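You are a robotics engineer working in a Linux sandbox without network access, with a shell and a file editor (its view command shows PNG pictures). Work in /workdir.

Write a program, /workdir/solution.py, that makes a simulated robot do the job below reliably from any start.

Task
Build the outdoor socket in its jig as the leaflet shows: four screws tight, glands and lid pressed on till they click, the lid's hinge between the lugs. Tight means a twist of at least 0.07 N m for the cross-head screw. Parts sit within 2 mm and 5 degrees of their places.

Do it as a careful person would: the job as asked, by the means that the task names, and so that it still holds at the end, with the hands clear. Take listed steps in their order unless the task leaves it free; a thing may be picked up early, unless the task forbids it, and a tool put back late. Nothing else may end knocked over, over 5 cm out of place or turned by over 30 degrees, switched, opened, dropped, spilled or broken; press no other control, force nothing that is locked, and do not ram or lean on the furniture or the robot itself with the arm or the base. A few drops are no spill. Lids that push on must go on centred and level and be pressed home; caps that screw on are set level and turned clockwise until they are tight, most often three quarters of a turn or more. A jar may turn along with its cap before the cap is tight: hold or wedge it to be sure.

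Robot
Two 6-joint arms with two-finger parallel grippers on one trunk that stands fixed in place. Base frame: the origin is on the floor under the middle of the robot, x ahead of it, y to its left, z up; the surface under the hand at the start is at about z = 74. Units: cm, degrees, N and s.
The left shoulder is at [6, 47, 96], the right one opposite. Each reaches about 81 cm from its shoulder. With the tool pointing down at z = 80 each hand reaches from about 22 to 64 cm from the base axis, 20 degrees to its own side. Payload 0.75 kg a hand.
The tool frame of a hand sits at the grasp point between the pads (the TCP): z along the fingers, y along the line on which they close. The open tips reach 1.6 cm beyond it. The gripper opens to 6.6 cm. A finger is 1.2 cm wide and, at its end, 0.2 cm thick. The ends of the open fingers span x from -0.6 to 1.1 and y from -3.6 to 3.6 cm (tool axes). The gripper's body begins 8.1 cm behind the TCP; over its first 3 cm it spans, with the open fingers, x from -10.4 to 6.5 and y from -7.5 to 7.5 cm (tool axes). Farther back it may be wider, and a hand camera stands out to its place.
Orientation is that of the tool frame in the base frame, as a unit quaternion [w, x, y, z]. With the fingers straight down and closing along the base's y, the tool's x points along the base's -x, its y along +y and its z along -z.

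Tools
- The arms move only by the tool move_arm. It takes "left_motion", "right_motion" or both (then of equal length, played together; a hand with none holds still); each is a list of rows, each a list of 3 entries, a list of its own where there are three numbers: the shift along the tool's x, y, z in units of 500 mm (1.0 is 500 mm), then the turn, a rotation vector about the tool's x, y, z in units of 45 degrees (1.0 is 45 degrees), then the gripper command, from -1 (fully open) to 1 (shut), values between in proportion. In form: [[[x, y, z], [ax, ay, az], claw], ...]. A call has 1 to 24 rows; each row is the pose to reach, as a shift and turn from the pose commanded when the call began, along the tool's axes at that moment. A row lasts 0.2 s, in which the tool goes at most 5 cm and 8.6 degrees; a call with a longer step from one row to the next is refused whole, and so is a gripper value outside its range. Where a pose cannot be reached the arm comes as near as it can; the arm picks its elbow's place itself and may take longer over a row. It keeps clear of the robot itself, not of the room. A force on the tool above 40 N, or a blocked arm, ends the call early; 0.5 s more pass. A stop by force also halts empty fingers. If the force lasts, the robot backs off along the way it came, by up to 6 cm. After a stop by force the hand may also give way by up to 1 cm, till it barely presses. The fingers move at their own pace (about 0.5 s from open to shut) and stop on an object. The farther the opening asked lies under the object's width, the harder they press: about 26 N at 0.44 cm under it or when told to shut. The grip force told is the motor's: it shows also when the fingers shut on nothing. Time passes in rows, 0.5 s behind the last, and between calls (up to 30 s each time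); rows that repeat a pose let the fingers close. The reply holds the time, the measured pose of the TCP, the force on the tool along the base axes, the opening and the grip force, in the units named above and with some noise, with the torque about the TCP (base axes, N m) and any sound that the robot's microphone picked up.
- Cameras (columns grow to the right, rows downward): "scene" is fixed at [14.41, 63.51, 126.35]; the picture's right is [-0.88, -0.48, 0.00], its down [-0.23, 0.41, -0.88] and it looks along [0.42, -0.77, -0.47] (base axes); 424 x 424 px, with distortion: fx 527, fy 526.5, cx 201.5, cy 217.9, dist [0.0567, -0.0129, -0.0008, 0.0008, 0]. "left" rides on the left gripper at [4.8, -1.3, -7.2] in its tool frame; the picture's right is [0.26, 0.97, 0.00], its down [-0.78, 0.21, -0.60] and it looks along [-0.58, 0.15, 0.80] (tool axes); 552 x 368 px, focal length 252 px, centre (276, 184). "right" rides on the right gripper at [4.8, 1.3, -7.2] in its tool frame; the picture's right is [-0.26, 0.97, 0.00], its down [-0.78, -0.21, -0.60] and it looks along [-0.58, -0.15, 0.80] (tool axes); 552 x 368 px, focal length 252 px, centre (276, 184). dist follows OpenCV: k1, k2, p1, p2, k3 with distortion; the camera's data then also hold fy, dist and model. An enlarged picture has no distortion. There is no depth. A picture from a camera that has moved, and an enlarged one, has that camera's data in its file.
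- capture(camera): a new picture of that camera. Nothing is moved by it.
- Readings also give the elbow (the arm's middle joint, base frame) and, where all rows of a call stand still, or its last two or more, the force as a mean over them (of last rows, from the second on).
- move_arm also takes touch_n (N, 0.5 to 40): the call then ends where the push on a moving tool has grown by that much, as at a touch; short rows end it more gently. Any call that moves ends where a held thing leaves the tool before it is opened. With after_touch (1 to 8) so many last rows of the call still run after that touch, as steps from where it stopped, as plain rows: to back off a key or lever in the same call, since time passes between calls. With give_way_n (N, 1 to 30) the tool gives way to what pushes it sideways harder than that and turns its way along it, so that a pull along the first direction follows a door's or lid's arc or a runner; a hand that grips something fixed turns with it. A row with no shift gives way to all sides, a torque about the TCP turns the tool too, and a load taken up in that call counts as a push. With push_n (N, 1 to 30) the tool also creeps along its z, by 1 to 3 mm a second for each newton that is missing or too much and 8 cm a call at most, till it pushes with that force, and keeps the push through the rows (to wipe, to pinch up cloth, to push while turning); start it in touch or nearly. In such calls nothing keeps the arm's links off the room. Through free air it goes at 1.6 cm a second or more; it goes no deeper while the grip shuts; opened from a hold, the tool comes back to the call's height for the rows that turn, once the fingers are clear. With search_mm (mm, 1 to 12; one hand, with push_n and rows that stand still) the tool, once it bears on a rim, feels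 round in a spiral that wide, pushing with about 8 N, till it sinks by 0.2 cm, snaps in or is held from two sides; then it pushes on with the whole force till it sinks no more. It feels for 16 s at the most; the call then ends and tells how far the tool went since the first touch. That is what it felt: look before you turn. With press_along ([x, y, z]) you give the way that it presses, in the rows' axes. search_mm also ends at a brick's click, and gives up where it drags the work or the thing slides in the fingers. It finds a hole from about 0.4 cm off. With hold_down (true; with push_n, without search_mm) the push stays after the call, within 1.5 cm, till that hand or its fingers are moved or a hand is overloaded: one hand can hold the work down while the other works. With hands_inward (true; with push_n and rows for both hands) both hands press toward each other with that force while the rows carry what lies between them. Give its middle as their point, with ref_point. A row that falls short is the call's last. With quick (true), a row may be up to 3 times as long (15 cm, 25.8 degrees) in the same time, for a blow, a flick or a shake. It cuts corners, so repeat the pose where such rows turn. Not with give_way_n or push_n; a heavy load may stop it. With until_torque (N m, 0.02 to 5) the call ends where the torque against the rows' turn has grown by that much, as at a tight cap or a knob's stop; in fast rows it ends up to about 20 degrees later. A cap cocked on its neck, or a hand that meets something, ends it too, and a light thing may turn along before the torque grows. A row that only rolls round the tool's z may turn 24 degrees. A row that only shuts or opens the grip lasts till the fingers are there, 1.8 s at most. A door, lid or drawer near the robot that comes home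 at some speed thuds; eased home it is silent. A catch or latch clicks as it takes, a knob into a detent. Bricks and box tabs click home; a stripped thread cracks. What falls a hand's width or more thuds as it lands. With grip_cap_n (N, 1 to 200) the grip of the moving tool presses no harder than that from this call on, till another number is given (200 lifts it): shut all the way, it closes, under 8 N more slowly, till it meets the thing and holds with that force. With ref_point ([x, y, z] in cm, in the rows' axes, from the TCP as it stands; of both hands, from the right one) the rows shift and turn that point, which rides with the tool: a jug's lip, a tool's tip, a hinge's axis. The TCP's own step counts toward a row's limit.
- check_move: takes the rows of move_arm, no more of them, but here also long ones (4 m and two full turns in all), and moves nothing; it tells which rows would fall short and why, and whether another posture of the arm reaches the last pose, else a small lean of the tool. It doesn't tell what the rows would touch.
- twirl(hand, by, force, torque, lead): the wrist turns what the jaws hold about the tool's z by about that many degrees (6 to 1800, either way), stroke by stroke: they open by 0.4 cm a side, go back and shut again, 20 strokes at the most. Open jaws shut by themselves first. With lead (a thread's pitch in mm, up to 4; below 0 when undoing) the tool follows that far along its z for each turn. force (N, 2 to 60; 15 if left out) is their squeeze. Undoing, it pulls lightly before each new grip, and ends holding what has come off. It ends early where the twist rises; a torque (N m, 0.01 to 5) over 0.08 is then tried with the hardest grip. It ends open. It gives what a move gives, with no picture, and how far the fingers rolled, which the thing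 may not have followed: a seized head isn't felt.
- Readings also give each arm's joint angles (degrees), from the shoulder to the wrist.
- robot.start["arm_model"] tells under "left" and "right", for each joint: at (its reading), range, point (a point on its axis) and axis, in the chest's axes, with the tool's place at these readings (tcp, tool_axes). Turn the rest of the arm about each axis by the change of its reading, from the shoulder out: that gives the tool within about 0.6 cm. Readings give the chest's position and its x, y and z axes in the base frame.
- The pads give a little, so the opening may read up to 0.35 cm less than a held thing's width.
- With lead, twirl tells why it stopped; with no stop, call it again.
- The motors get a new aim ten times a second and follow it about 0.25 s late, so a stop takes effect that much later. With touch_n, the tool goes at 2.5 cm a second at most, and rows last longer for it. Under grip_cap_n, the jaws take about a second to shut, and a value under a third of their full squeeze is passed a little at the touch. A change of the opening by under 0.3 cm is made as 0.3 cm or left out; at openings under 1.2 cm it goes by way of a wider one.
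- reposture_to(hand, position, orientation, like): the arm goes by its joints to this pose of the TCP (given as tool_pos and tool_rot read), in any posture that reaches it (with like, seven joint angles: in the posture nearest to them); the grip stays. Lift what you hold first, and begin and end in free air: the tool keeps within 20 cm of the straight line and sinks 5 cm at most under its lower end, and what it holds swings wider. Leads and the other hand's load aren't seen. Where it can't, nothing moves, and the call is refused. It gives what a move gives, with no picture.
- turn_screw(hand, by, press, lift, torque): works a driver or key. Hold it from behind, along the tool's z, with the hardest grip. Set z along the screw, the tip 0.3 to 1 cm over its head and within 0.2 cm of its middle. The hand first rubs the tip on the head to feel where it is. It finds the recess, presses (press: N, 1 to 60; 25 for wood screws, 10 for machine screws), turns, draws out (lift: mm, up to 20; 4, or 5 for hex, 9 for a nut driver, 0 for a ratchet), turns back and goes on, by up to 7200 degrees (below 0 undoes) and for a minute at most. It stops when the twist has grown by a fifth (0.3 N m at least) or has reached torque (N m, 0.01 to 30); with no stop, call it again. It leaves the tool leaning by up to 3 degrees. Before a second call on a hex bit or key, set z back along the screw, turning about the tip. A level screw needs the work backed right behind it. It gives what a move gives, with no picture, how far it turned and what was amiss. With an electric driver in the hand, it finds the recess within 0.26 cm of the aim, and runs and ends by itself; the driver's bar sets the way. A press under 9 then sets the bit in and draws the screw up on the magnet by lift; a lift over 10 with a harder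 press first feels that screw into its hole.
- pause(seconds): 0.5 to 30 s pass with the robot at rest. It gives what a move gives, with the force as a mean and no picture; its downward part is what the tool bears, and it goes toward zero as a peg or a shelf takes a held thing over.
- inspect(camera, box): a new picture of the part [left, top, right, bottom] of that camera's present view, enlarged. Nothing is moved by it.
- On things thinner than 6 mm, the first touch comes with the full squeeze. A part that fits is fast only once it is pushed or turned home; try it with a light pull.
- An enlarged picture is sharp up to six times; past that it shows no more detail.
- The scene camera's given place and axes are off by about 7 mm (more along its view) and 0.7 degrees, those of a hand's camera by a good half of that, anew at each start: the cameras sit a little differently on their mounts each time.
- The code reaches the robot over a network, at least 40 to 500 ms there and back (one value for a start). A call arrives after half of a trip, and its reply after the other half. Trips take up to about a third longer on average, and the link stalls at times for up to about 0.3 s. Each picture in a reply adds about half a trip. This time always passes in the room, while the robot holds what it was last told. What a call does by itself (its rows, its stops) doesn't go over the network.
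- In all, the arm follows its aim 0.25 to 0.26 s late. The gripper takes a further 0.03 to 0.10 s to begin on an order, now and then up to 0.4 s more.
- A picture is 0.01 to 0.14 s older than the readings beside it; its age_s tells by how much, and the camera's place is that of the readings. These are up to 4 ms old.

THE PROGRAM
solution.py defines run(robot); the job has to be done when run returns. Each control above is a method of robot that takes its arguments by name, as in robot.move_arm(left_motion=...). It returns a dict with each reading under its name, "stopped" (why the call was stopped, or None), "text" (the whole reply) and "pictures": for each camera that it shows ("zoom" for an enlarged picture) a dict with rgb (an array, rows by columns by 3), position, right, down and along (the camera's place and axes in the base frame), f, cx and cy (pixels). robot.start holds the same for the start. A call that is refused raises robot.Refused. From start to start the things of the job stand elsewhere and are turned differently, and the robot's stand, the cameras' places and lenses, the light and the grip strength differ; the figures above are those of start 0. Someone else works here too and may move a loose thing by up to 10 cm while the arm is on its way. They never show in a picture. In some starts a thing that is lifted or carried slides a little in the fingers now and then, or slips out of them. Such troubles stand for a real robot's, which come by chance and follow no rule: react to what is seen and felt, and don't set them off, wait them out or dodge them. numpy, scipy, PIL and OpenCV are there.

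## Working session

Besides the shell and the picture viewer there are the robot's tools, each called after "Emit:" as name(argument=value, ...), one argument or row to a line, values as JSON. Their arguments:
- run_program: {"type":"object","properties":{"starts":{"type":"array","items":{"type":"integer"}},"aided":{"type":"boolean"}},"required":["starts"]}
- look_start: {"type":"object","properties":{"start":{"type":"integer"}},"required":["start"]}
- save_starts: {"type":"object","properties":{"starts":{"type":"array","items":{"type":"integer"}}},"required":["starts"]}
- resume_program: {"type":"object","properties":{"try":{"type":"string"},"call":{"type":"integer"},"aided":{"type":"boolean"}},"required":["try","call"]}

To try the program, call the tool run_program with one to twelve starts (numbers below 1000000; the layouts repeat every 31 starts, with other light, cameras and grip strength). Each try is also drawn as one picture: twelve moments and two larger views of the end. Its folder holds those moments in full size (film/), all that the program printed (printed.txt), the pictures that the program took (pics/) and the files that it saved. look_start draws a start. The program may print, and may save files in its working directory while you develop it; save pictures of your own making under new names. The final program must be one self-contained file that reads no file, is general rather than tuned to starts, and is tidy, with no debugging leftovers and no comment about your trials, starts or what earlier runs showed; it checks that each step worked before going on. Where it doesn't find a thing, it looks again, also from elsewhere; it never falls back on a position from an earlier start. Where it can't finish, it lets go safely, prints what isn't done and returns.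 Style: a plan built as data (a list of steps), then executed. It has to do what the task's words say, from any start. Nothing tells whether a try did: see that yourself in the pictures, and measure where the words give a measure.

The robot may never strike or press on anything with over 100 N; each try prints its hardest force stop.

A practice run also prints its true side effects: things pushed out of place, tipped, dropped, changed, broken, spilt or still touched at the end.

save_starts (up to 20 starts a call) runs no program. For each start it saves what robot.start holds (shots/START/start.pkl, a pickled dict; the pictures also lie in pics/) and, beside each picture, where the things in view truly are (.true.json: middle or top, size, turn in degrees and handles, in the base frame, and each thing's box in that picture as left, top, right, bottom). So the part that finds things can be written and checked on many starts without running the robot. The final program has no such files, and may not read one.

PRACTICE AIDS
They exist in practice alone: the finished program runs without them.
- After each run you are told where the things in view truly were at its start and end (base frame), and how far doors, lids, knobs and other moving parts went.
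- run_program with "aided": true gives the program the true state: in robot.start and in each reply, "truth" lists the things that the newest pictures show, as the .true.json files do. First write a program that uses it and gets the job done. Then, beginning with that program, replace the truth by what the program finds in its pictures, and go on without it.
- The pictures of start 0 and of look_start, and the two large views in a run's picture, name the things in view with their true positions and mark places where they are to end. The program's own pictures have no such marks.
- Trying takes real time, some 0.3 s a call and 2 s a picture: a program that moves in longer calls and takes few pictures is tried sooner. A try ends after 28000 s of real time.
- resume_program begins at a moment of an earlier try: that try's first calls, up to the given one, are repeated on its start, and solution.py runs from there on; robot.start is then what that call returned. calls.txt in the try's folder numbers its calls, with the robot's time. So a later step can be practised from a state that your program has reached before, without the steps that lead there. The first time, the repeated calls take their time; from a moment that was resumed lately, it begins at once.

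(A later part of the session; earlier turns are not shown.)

Emit:
run_program(
  starts=[1,17,21,26,29,3],
  aided=true,
)

```text
start 1: the program ran to its end; ended at 317 s after 227 calls; force stops 0; side effects: none; picture: runs/050_start1/film.png
truly, at the start (base frame, cm): large socket box middle [36.8, 33.6, 76.5], turned 61.0 degrees; terminal strip middle [36.1, 18.6, 74.7], turned -125.0 degrees; large gasket middle [44.0, 22.9, 75.4], turned -123.0 degrees; large socket insert middle [40.9, 9.6, 76.2], turned 102.0 degrees; large cable gland middle [43.3, -19.4, 75.5], turned 63.0 degrees; large cable gland middle [40.0, -25.7, 75.5], turned 63.0 degrees; cross-head screw middle [40.4, -15.8, 75.2], turned 63.0 degrees; cross-head screw middle [38.7, -19.0, 75.2], turned 63.0 degrees; cross-head screw middle [37.1, -22.2, 75.2], turned 63.0 degrees; cross-head screw middle [35.4, -25.4, 75.2], turned 63.0 degrees; large socket lid middle [57.5, 22.8, 74.6], turned 52.0 degrees; screw stand middle [39.8, -21.7, 74.6], turned -117.0 degrees; electric cross screwdriver middle [60.3, -21.0, 89.9], turned -93.0 degrees; way bar (green end pushed in: it drives in; red: o middle [59.9, -21.0, 84.8], slid to 0.5 (shut -0.5, open 0.5); cross screwdriver middle [60.0, -29.3, 84.1], turned -93.0 degrees; electric cross screwdriver shaft middle [60.4, -21.0, 79.5], turned to -0.0 degrees (shut 0.0, open 360.0)
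truly, at the end (base frame, cm): large socket box middle [50.4, -5.0, 77.9], turned -90.0 degrees; terminal strip middle [50.4, -5.0, 76.6], turned -180.0 degrees; large gasket middle [44.0, 22.9, 75.4], turned -123.0 degrees; large socket insert middle [40.9, 9.6, 76.2], turned 102.0 degrees; large cable gland middle [43.3, -19.4, 75.5], turned 63.0 degrees; large cable gland middle [40.0, -25.7, 75.5], turned 63.0 degrees; cross-head screw middle [40.4, -15.8, 75.2], turned 63.0 degrees; cross-head screw middle [38.7, -19.0, 75.2], turned 63.0 degrees; cross-head screw middle [37.1, -22.2, 75.2], turned 63.0 degrees; large socket lid middle [57.5, 22.8, 74.6], turned 52.0 degrees; electric cross screwdriver middle [60.3, -21.0, 89.9], turned -93.0 degrees; screw stand middle [39.8, -21.7, 74.6], turned -117.0 degrees; tool block middle [60.2, -25.2, 77.5], turned -93.0 degrees; gasket rest middle [44.0, 22.9, 74.6], turned -123.0 degrees; outdoor socket leaflet middle [81.1, 3.6, 87.3], turned -87.0 degrees; spring clip middle [45.4, 43.4, 77.7], turned -90.0 degrees
truly, parts that move: way bar (green end pushed in: it drives in; red: o slides from -5 (shut) to 5 (open) mm: 5 at the start, 5 to 5 on the way, 5 at the end; electric cross screwdriver shaft turns from 0 (shut) to 360 (open) degrees: -0 at the start, -0 to -0 on the way, -0 at the end
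TROUBLE in 3 lay the terminal strip into its pocket : the terminal strip does not sit right
TROUBLE in 3 lay the terminal strip into its pocket : there is no room to move the terminal strip to
TROUBLE in 3 lay the terminal strip into its pocket : there is no room to move the terminal strip to

start 17: the program ran to its end; ended at 1275 s after 805 calls; force stops 0; side effects: os rack power is still touched; picture: runs/050_start17/film.png
truly, at the start (base frame, cm): large socket box middle [37.1, 7.0, 76.5], turned 173.0 degrees; terminal strip middle [36.0, -5.3, 74.7], turned -89.0 degrees; large gasket middle [38.4, 21.4, 75.4], turned -92.0 degrees; large socket insert middle [25.8, 16.9, 76.2], turned 119.0 degrees; large cable gland middle [42.0, -23.5, 75.5], turned 86.0 degrees; large cable gland middle [41.6, -30.7, 75.5], turned 86.0 degrees; cross-head screw middle [38.0, -21.4, 75.2], turned 86.0 degrees; cross-head screw middle [37.7, -25.0, 75.2], turned 86.0 degrees; cross-head screw middle [37.5, -28.6, 75.2], turned 86.0 degrees; cross-head screw middle [37.3, -32.2, 75.2], turned 86.0 degrees; large socket lid middle [52.9, 19.7, 74.6], turned 172.0 degrees; gasket rest middle [38.4, 21.4, 74.6], turned -92.0 degrees; screw stand middle [39.8, -27.1, 74.6], turned -94.0 degrees; electric cross screwdriver middle [63.1, -25.4, 89.9], turned -110.0 degrees; way bar (green end pushed in: it drives in; red: o middle [62.6, -25.2, 84.8], slid to 0.5 (shut -0.5, open 0.5); cross screwdriver middle [60.3, -33.3, 84.1], turned -110.0 degrees
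truly, at the end (base frame, cm): large socket box middle [50.3, -5.0, 77.9], turned 90.0 degrees; terminal strip middle [50.3, -5.0, 76.4], turned 180.0 degrees; large gasket middle [50.3, -5.0, 80.5], turned 90.0 degrees; large socket insert middle [50.5, -5.0, 79.9], turned -90.0 degrees; large cable gland middle [50.3, -1.8, 77.3], turned 0.0 degrees; large socket lid middle [52.9, 19.7, 74.6], turned 172.0 degrees; electric cross screwdriver middle [62.9, -25.2, 98.8], turned -108.0 degrees; way bar (green end pushed in: it drives in; red: o middle [62.5, -25.1, 93.8], slid to 0.5 (shut -0.5, open 0.5); electric cross screwdriver shaft middle [63.1, -25.2, 88.4], turned to -9474.1 degrees (shut 0.0, open 360.0); cross screwdriver middle [60.2, -33.3, 84.1], turned -108.0 degrees; tool block middle [61.3, -29.4, 77.5], turned -108.0 degrees; screw stand middle [40.2, -26.8, 74.6], turned -95.0 degrees; gasket rest middle [38.3, 21.5, 74.6], turned -92.0 degrees; spring clip middle [45.4, 43.4, 77.7], turned -90.0 degrees; outdoor socket leaflet middle [78.1, 5.5, 87.3], turned -83.0 degrees; spring clip middle [45.4, 47.8, 77.7], turned -90.0 degrees
truly, parts that move: way bar (green end pushed in: it drives in; red: o slides from -5 (shut) to 5 (open) mm: 5 at the start, 5 to 5 on the way, 5 at the end; electric cross screwdriver shaft turns from 0 (shut) to 360 (open) degrees: -0 at the start, -9474.1 to -0 on the way, -9474.1 at the end
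TROUBLE in 4 press in the right gland : the right gland did not click
TROUBLE in 16 put the driver back : the hole in the tool block does not show
TROUBLE in 16 put the driver back : the hole in the tool block does not show
TROUBLE in 16 put the driver back : the hole in the tool block does not show

start 21: the program ran to its end; ended at 295 s after 183 calls; force stops 0; side effects: none; picture: runs/050_start21/film.png
truly, at the start (base frame, cm): large socket box middle [31.8, -1.4, 76.5], turned 115.0 degrees; terminal strip middle [32.6, 13.7, 74.7], turned 153.0 degrees; large gasket middle [46.1, 27.3, 75.4], turned -121.0 degrees; large socket insert middle [48.7, 7.6, 76.2], turned -157.0 degrees; large cable gland middle [35.5, -18.9, 75.5], turned 114.0 degrees; large cable gland middle [38.4, -25.5, 75.5], turned 114.0 degrees; cross-head screw middle [30.9, -19.0, 75.2], turned 114.0 degrees; cross-head screw middle [32.4, -22.3, 75.2], turned 114.0 degrees; cross-head screw middle [33.9, -25.6, 75.2], turned 114.0 degrees; cross-head screw middle [35.3, -28.9, 75.2], turned 114.0 degrees; large socket lid middle [49.8, 16.6, 74.6], turned 2.0 degrees; gasket rest middle [46.1, 27.3, 74.6], turned -121.0 degrees; electric cross screwdriver middle [58.4, -20.4, 89.9], turned -87.0 degrees; screw stand middle [35.2, -23.1, 74.6], turned -66.0 degrees; way bar (green end pushed in: it drives in; red: o middle [57.9, -20.4, 84.8], slid to 0.5 (shut -0.5, open 0.5); cross screwdriver middle [58.9, -28.7, 84.1], turned -87.0 degrees
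truly, at the end (base frame, cm): large socket box middle [50.4, -5.0, 77.9], turned -90.0 degrees; terminal strip middle [50.4, -5.0, 76.6], turned 0.0 degrees; large gasket middle [46.1, 27.3, 75.4], turned -121.0 degrees; large socket insert middle [48.7, 7.6, 76.2], turned -157.0 degrees; large cable gland middle [35.5, -18.9, 75.5], turned 114.0 degrees; large socket lid middle [49.8, 16.6, 74.6], turned 2.0 degrees; electric cross screwdriver middle [58.4, -20.4, 89.9], turned -87.0 degrees; tool block middle [58.7, -24.6, 77.5], turned -87.0 degrees; screw stand middle [35.2, -23.1, 74.6], turned -66.0 degrees; outdoor socket leaflet middle [79.1, 10.6, 87.3], turned -88.0 degrees; gasket rest middle [46.1, 27.3, 74.6], turned -121.0 degrees; spring clip middle [45.4, 43.4, 77.7], turned -90.0 degrees; spring clip middle [45.4, 47.8, 77.7], turned -90.0 degrees; pillar thumb nut middle [45.4, 52.2, 76.7], turned 90.0 degrees; peg strip middle [45.4, 50.0, 75.1], turned -90.0 degrees; pillar thumb nut middle [45.4, 56.6, 76.7], turned 90.0 degrees
truly, parts that move: way bar (green end pushed in: it drives in; red: o slides from -5 (shut) to 5 (open) mm: 5 at the start, 5 to 5 on the way, 5 at the end; electric cross screwdriver shaft turns from 0 (shut) to 360 (open) degrees: -0 at the start, -0 to -0 on the way, -0 at the end
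TROUBLE in 3 lay the terminal strip into its pocket : the terminal strip does not sit right
TROUBLE in 3 lay the terminal strip into its pocket : there is no room to move the terminal strip to
TROUBLE in 3 lay the terminal strip into its pocket : there is no room to move the terminal strip to

start 26: the program ran to its end; ended at 262 s after 159 calls; force stops 0; side effects: none; picture: runs/050_start26/film.png
truly, at the start (base frame, cm): large socket box middle [38.6, 6.7, 76.5], turned -140.0 degrees; terminal strip middle [49.4, 5.5, 74.7], turned 113.0 degrees; large gasket middle [37.8, 28.8, 75.4], turned -76.0 degrees; large socket insert middle [41.8, -9.6, 76.2], turned 94.0 degrees; large cable gland middle [40.0, -22.8, 75.5], turned 121.0 degrees; large cable gland middle [43.8, -28.9, 75.5], turned 121.0 degrees; cross-head screw middle [35.5, -23.4, 75.2], turned 121.0 degrees; large socket lid middle [54.7, 20.7, 74.6], turned -95.0 degrees; electric cross screwdriver middle [59.9, -24.1, 89.9], turned -84.0 degrees; gasket rest middle [37.8, 28.8, 74.6], turned -76.0 degrees; screw stand middle [40.2, -27.0, 74.6], turned -59.0 degrees; way bar (green end pushed in: it drives in; red: o middle [59.4, -24.1, 84.8], slid to 0.5 (shut -0.5, open 0.5); cross screwdriver middle [60.9, -32.4, 84.1], turned -84.0 degrees; electric cross screwdriver shaft middle [60.0, -24.1, 79.5], turned to -0.0 degrees (shut 0.0, open 360.0); tool block middle [60.5, -28.3, 77.5], turned -84.0 degrees; spring clip middle [45.4, 43.4, 77.7], turned -90.0 degrees
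truly, at the end (base frame, cm): large socket box middle [50.4, -5.0, 77.9], turned -90.0 degrees; terminal strip middle [50.4, -5.0, 76.6], turned -180.0 degrees; large gasket middle [37.8, 28.8, 75.4], turned -76.0 degrees; large socket insert middle [41.8, -9.6, 76.2], turned 94.0 degrees; large cable gland middle [40.0, -22.8, 75.5], turned 121.0 degrees; large cable gland middle [43.8, -28.9, 75.5], turned 121.0 degrees; large socket lid middle [54.7, 20.7, 74.6], turned -95.0 degrees; electric cross screwdriver middle [59.9, -24.1, 89.9], turned -84.0 degrees; screw stand middle [40.2, -27.0, 74.6], turned -59.0 degrees; tool block middle [60.5, -28.3, 77.5], turned -84.0 degrees; cross screwdriver middle [60.9, -32.4, 84.1], turned -84.0 degrees; outdoor socket leaflet middle [74.9, 14.6, 87.3], turned -84.0 degrees; gasket rest middle [37.8, 28.8, 74.6], turned -76.0 degrees; spring clip middle [45.4, 43.4, 77.7], turned -90.0 degrees; spring clip middle [45.4, 47.8, 77.7], turned -90.0 degrees; pillar thumb nut middle [45.4, 52.2, 76.7], turned 90.0 degrees
truly, parts that move: way bar (green end pushed in: it drives in; red: o slides from -5 (shut) to 5 (open) mm: 5 at the start, 5 to 5 on the way, 5 at the end; electric cross screwdriver shaft turns from 0 (shut) to 360 (open) degrees: -0 at the start, -0 to -0 on the way, -0 at the end
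TROUBLE in 3 lay the terminal strip into its pocket : the terminal strip does not sit right
TROUBLE in 3 lay the terminal strip into its pocket : there is no room to move the terminal strip to
TROUBLE in 3 lay the terminal strip into its pocket : there is no room to move the terminal strip to

start 29: the program ran to its end; ended at 266 s after 177 calls; force stops 0; side effects: none; picture: runs/050_start29/film.png
truly, at the start (base frame, cm): large socket box middle [42.3, 18.9, 76.5], turned 1.0 degrees; terminal strip middle [60.9, -3.9, 74.7], turned -3.0 degrees; large gasket middle [54.2, 32.1, 75.4], turned -59.0 degrees; large socket insert middle [35.6, 4.5, 76.2], turned -38.0 degrees; large cable gland middle [41.2, -20.1, 75.5], turned 115.0 degrees; large cable gland middle [44.2, -26.7, 75.5], turned 115.0 degrees; cross-head screw middle [36.6, -20.2, 75.2], turned 115.0 degrees; cross-head screw middle [38.1, -23.5, 75.2], turned 115.0 degrees; cross-head screw middle [39.7, -26.8, 75.2], turned 115.0 degrees; cross-head screw middle [41.2, -30.0, 75.2], turned 115.0 degrees; large socket lid middle [62.0, 17.1, 74.6], turned -56.0 degrees; electric cross screwdriver middle [59.7, -25.7, 89.9], turned -70.0 degrees; screw stand middle [40.9, -24.3, 74.6], turned -65.0 degrees; way bar (green end pushed in: it drives in; red: o middle [59.2, -25.9, 84.8], slid to 0.5 (shut -0.5, open 0.5); gasket rest middle [54.2, 32.1, 74.6], turned -59.0 degrees; electric cross screwdriver shaft middle [59.7, -25.7, 79.5], turned to -0.0 degrees (shut 0.0, open 360.0)
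truly, at the end (base frame, cm): large socket box middle [50.5, -4.9, 77.9], turned 90.0 degrees; terminal strip middle [60.9, -3.9, 74.7], turned -3.0 degrees; large gasket middle [54.2, 32.1, 75.4], turned -59.0 degrees; large socket insert middle [35.6, 4.5, 76.2], turned -38.0 degrees; large cable gland middle [41.2, -20.1, 75.5], turned 115.0 degrees; large cable gland middle [44.2, -26.7, 75.5], turned 115.0 degrees; large socket lid middle [62.0, 17.1, 74.6], turned -56.0 degrees; electric cross screwdriver middle [59.7, -25.7, 89.9], turned -70.0 degrees; way bar (green end pushed in: it drives in; red: o middle [59.2, -25.9, 84.8], slid to 0.5 (shut -0.5, open 0.5); cross screwdriver middle [62.6, -33.5, 84.1], turned -70.0 degrees; electric cross screwdriver shaft middle [59.7, -25.7, 79.5], turned to -0.0 degrees (shut 0.0, open 360.0); tool block middle [61.2, -29.7, 77.5], turned -70.0 degrees; screw stand middle [40.9, -24.3, 74.6], turned -65.0 degrees; spring clip middle [45.4, 43.4, 77.7], turned -90.0 degrees; spring clip middle [45.4, 47.8, 77.7], turned -90.0 degrees; pillar thumb nut middle [45.4, 52.2, 76.7], turned 90.0 degrees
truly, parts that move: way bar (green end pushed in: it drives in; red: o slides from -5 (shut) to 5 (open) mm: 5 at the start, 5 to 5 on the way, 5 at the end; electric cross screwdriver shaft turns from 0 (shut) to 360 (open) degrees: -0 at the start, -0 to -0 on the way, -0 at the end
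TROUBLE in 2 set the box into the jig : the box slipped out of the fingers
TROUBLE in 3 lay the terminal strip into its pocket : the right arm cannot go straight to where it should
CRASH olution.py", line 1638, in fetch
    self.make_way(part)
    ~~~~~~~~~~~~~^^^^^^
  File "solution.py", line 1661, in make_way
    self.rake(part)
    ~~~~~~~~~^^^^^^
  File "solution.py", line 1599, in rake
    arm = self.holder(self.driver) or self.take_driver()
                                      ~~~~~~~~~~~~~~~~^^
  File "solution.py", line 1546, in take_driver
    self.travel(arm, arm.solve(poses(grip)[1], arm.solve(poses(grip)[0])))
    ~~~~~~~~~~~^^^^^^^^^^^^^^^^^^^^^^^^^^^^^^^^^^^^^^^^^^^^^^^^^^^^^^^^^^^
  File "solution.py", line 1105, in travel
    goal = arm.solve(T) if T.ndim == 2 else T
                           ^^^^^^
AttributeError: 'NoneType' object has no attribute 'ndim'

start 3: the program ran to its end; ended at 1465 s after 790 calls; force stops 0; side effects: os rack power is still touched; picture: runs/050_start3/film.png
truly, at the start (base frame, cm): large socket box middle [38.3, -6.9, 76.5], turned -104.0 degrees; terminal strip middle [46.3, -16.4, 74.7], turned -82.0 degrees; large gasket middle [64.3, 26.6, 75.4], turned -127.0 degrees; large socket insert middle [65.0, -4.6, 76.2], turned -102.0 degrees; large cable gland middle [52.1, -28.1, 75.5], turned 84.0 degrees; large cable gland middle [51.3, -35.2, 75.5], turned 84.0 degrees; cross-head screw middle [48.1, -25.8, 75.2], turned 84.0 degrees; cross-head screw middle [47.7, -29.4, 75.2], turned 84.0 degrees; large socket lid middle [57.6, 13.0, 74.6], turned 42.0 degrees; electric cross screwdriver middle [64.8, -31.2, 89.9], turned -93.0 degrees; screw stand middle [49.7, -31.5, 74.6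], turned -96.0 degrees; way bar (green end pushed in: it drives in; red: o middle [64.4, -31.2, 84.8], slid to 0.5 (shut -0.5, open 0.5); cross screwdriver middle [64.6, -39.6, 84.1], turned -93.0 degrees; electric cross screwdriver shaft middle [64.9, -31.2, 79.5], turned to -0.0 degrees (shut 0.0, open 360.0); spring clip middle [50.4, 38.4, 77.7], turned -90.0 degrees; tool block middle [64.8, -35.4, 77.5], turned -93.0 degrees
truly, at the end (base frame, cm): large socket box middle [55.4, -10.0, 77.9], turned -91.0 degrees; terminal strip middle [55.4, -10.0, 76.4], turned 179.0 degrees; large gasket middle [55.4, -10.0, 80.5], turned 89.0 degrees; large socket insert middle [55.3, -10.0, 79.9], turned 89.0 degrees; large cable gland middle [55.4, -6.7, 77.3], turned -1.0 degrees; large socket lid middle [57.6, 13.0, 74.6], turned 42.0 degrees; electric cross screwdriver middle [64.7, -31.4, 98.8], turned -92.0 degrees; way bar (green end pushed in: it drives in; red: o middle [64.0, -31.5, 93.7], slid to 0.5 (shut -0.5, open 0.5); electric cross screwdriver shaft middle [64.4, -31.7, 88.4], turned to -9515.6 degrees (shut 0.0, open 360.0); cross screwdriver middle [63.8, -39.7, 84.1], turned -88.0 degrees; tool block middle [63.8, -35.6, 77.5], turned -88.0 degrees; screw stand middle [49.9, -31.4, 74.6], turned -96.0 degrees; outdoor socket leaflet middle [84.8, -6.0, 87.3], turned -88.0 degrees; spring clip middle [50.4, 38.4, 77.7], turned -90.0 degrees; spring clip middle [50.4, 42.8, 77.7], turned -90.0 degrees; pillar thumb nut middle [50.4, 47.2, 76.7], turned 90.0 degrees
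truly, parts that move: way bar (green end pushed in: it drives in; red: o slides from -5 (shut) to 5 (open) mm: 5 at the start, 5 to 5 on the way, 5 at the end; electric cross screwdriver shaft turns from 0 (shut) to 360 (open) degrees: -0 at the start, -9515.6 to 0.6 on the way, -9515.6 at the end
TROUBLE in 7 set the insert on the gasket : the hole in the tool block does not show
TROUBLE in 16 put the driver back : the hole in the tool block does not show
TROUBLE in 16 put the driver back : the hole in the tool block does not show
TROUBLE in 16 put the driver back : the hole in the tool block does not show
```

```bash
cd /workdir; export OMP_NUM_THREADS=1 OPENBLAS_NUM_THREADS=1
grep -h calib runs/050*/dev.txt | cut -c1-100; for s in 1 21 26 17 3; do echo == $s; sed -n '/STEP 3/,/STEP 4/p' runs/050_start$s/dev.txt | grep -v "sees\|CPU" | tail -n +2 | grep -B5 -A1 -m1 "misfit" | cut -c1-150; grep "plan ('term" runs/050_start$s/dev.txt | tail -1 | cut -c1-150; done
```

```text
  calib left 0.9756015385816313 [-0.01 -0.11  0.03 -0.16 -0.21  0.01]
  calib right 0.991934020249722 [-0.05  0.08 -1.84 -0.11 -0.09  0.01]
  calib left 0.9677044096518665 [-0.61  0.31  0.32 -0.41 -0.26 -0.07]
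  calib right 0.9698785281271978 [ 0.12  0.19 -0.01  0.04 -0.18  0.14]
  calib left 0.9629619466299725 [0.22 0.21 0.19 0.15 0.52 0.08]
  calib right 0.9590583237302812 [ 0.01 -0.02 -0.16 -0.22 -0.22 -0.18]
  calib left 0.6434667291761731 [-0.39  0.26  0.02  0.05  2.77 -1.82]
  calib left 0.9979996473225207 [-0.05  0.1  -0.5  -0.39  0.23  0.3 ]
  calib right 0.6093098558512835 [ 0.07  0.48 -1.79  0.47  0.17  0.8 ]
  calib right 0.9973018975069816 [-0.19  0.17 -0.74 -0.05  0.03  0.1 ]
  calib left 0.976926631190375 [ 0.22 -0.22  0.24 -0.14  0.09  0.14]
  calib right 0.9245958560852945 [-0.01 -0.02  0.05  0.48 -0.39  0.45]
  calib right 0.9988458012768622 [-0.01 -0.02  0.06  0.5  -0.41  0.43]
  calib left 0.9725727210164983 [ 0.18 -0.12 -1.39  0.03  0.47  0.23]
  calib right 0.9899155403105077 [ 0.51 -0.01  0.15  0.01 -0.09 -0.07]
== 1
  line up [0.07 0.05 2.77] [0.2 0.  0.3]
[220] settle (array([-0.  ,  0.04, -0.04]), array([-0.04, -0.09,  0.12]))
  line up [ 0.01  0.06 -0.03] [-0.3  0.   0. ]
[223] jaws (1.85, 1.94)
[225] jaws (6.6, 6.61)
  misfit terminal strip [-0.04  0.22  0.18 20.4   0.12  0.37]
TROUBLE in 3 lay the terminal strip into its pocket : the terminal strip does not sit right
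[189] plan ('terminal strip', (False,), 'right', 15, array([0.7, 0. , 1. ]), 'F', array([50.74, -5.12]), 0, array([ 0.26,  0.  , -0.97]), True)
== 21
  line up [0.05 0.06 0.05] [ 0.2 -0.2 -0.2]
[176] settle (array([ 0.01, -0.02,  0.1 ]), array([-0.05,  0.  , -0.01]))
  line up [ 0.01 -0.04  0.09] [-0.   0.  -0.2]
[179] jaws (1.85, 1.89)
[181] jaws (6.6, 6.58)
  misfit terminal strip [ 0.    0.2   0.23 20.02  0.22  0.06]
TROUBLE in 3 lay the terminal strip into its pocket : the terminal strip does not sit right
[134] plan ('terminal strip', (False,), 'right', 15, array([-0.7,  0. ,  1. ]), 'F', array([50.67, -5.15]), -180, array([ 0.26,  0.  , -0.97]), True)
== 26
  line up [ 0.05 -0.02  2.89] [0.3 0.3 0.3]
[152] settle (array([-0.03, -0.02,  0.02]), array([-0.02, -0.06,  0.09]))
  line up [-0.05  0.04  0.06] [-0.1 -0.2  0.1]
[155] jaws (1.85, 1.89)
[157] jaws (6.6, 6.58)
  misfit terminal strip [-0.11  0.02  0.23 -0.41  7.34 -0.04]
TROUBLE in 3 lay the terminal strip into its pocket : the terminal strip does not sit right
[120] plan ('terminal strip', (False,), 'right', 15, array([0.7, 0. , 1. ]), 'F', array([50.35, -5.21]), 0, array([ 0.26,  0.  , -0.97]), True)
== 17
  line up [-0.07  0.15 -0.03] [ 0.1 -0.1  0.3]
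[152] settle (array([ 0.01, -0.02,  0.04]), array([0.25, 0.01, 0.01]))
  line up [ 0.02 -0.01  0.03] [ 0.1  0.1 -0.1]
[155] jaws (1.85, 1.89)
[157] jaws (6.6, 6.58)
  misfit terminal strip [ 0.11 -0.06 -0.19 -0.47 -1.76  0.45]
MARK s4 call 159 clock 244.3
[104] plan ('terminal strip', (False,), 'right', 15, array([-0.7,  0. ,  1. ]), 'F', array([50.8 , -5.53]), -180, array([ 0.26, -0.  , -0.97]), True)
== 3
  line up [-0.08  0.02 -0.02] [-0.4 -0.1  0.1]
[106] settle (array([-0.02,  0.  , -0.05]), array([-0.11, -0.24,  0.03]))
  line up [-0.01  0.01 -0.06] [-0.1 -0.3 -0. ]
[109] jaws (1.85, 1.89)
[111] jaws (6.6, 6.6)
  misfit terminal strip [ 0.08 -0.01 -0.19 -0.58 -2.03  0.12]
MARK s4 call 113 clock 198.5
[65] plan ('terminal strip', (False,), 'right', 15, array([-0.7,  0. ,  1. ]), 'F', array([55.25, -9.65]), -180, array([ 0.26,  0.  , -0.97]), True)
```

```bash
cd /workdir && wc -l src/*.py dev/*.py
```

```text
    99 src/10_geom.py
   144 src/20_shape.py
   219 src/30_vision.py
   123 src/40_parts.py
   255 src/50_arm.py
   282 src/60_cell.py
   219 src/70_eyes.py
   171 src/80_hands.py
   105 src/83_driver.py
   260 src/85_job.py
    19 src/88_plan.py
    21 src/90_run.py
    80 dev/base0.py
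    10 dev/e1.py
    20 dev/e10.py
    18 dev/e11.py
    27 dev/e12.py
    13 dev/e13.py
    12 dev/e14.py
    25 dev/e15.py
    12 dev/e16.py
    15 dev/e17.py
     2 dev/e18.py
    26 dev/e2.py
    16 dev/e3.py
     4 dev/e4.py
    13 dev/e5.py
    11 dev/e6.py
    14 dev/e7.py
    23 dev/e8.py
    14 dev/e9.py
     3 dev/ed.py
    11 dev/full.py
    98 dev/lib.py
    15 dev/m.py
     8 dev/mk.py
    10 dev/moved.py
    12 dev/t_cal.py
    21 dev/t_find.py
    40 dev/t_plan.py
    12 dev/t_why.py
   101 dev/tail.py
    26 dev/u.py
    17 dev/v.py
  2646 total
```

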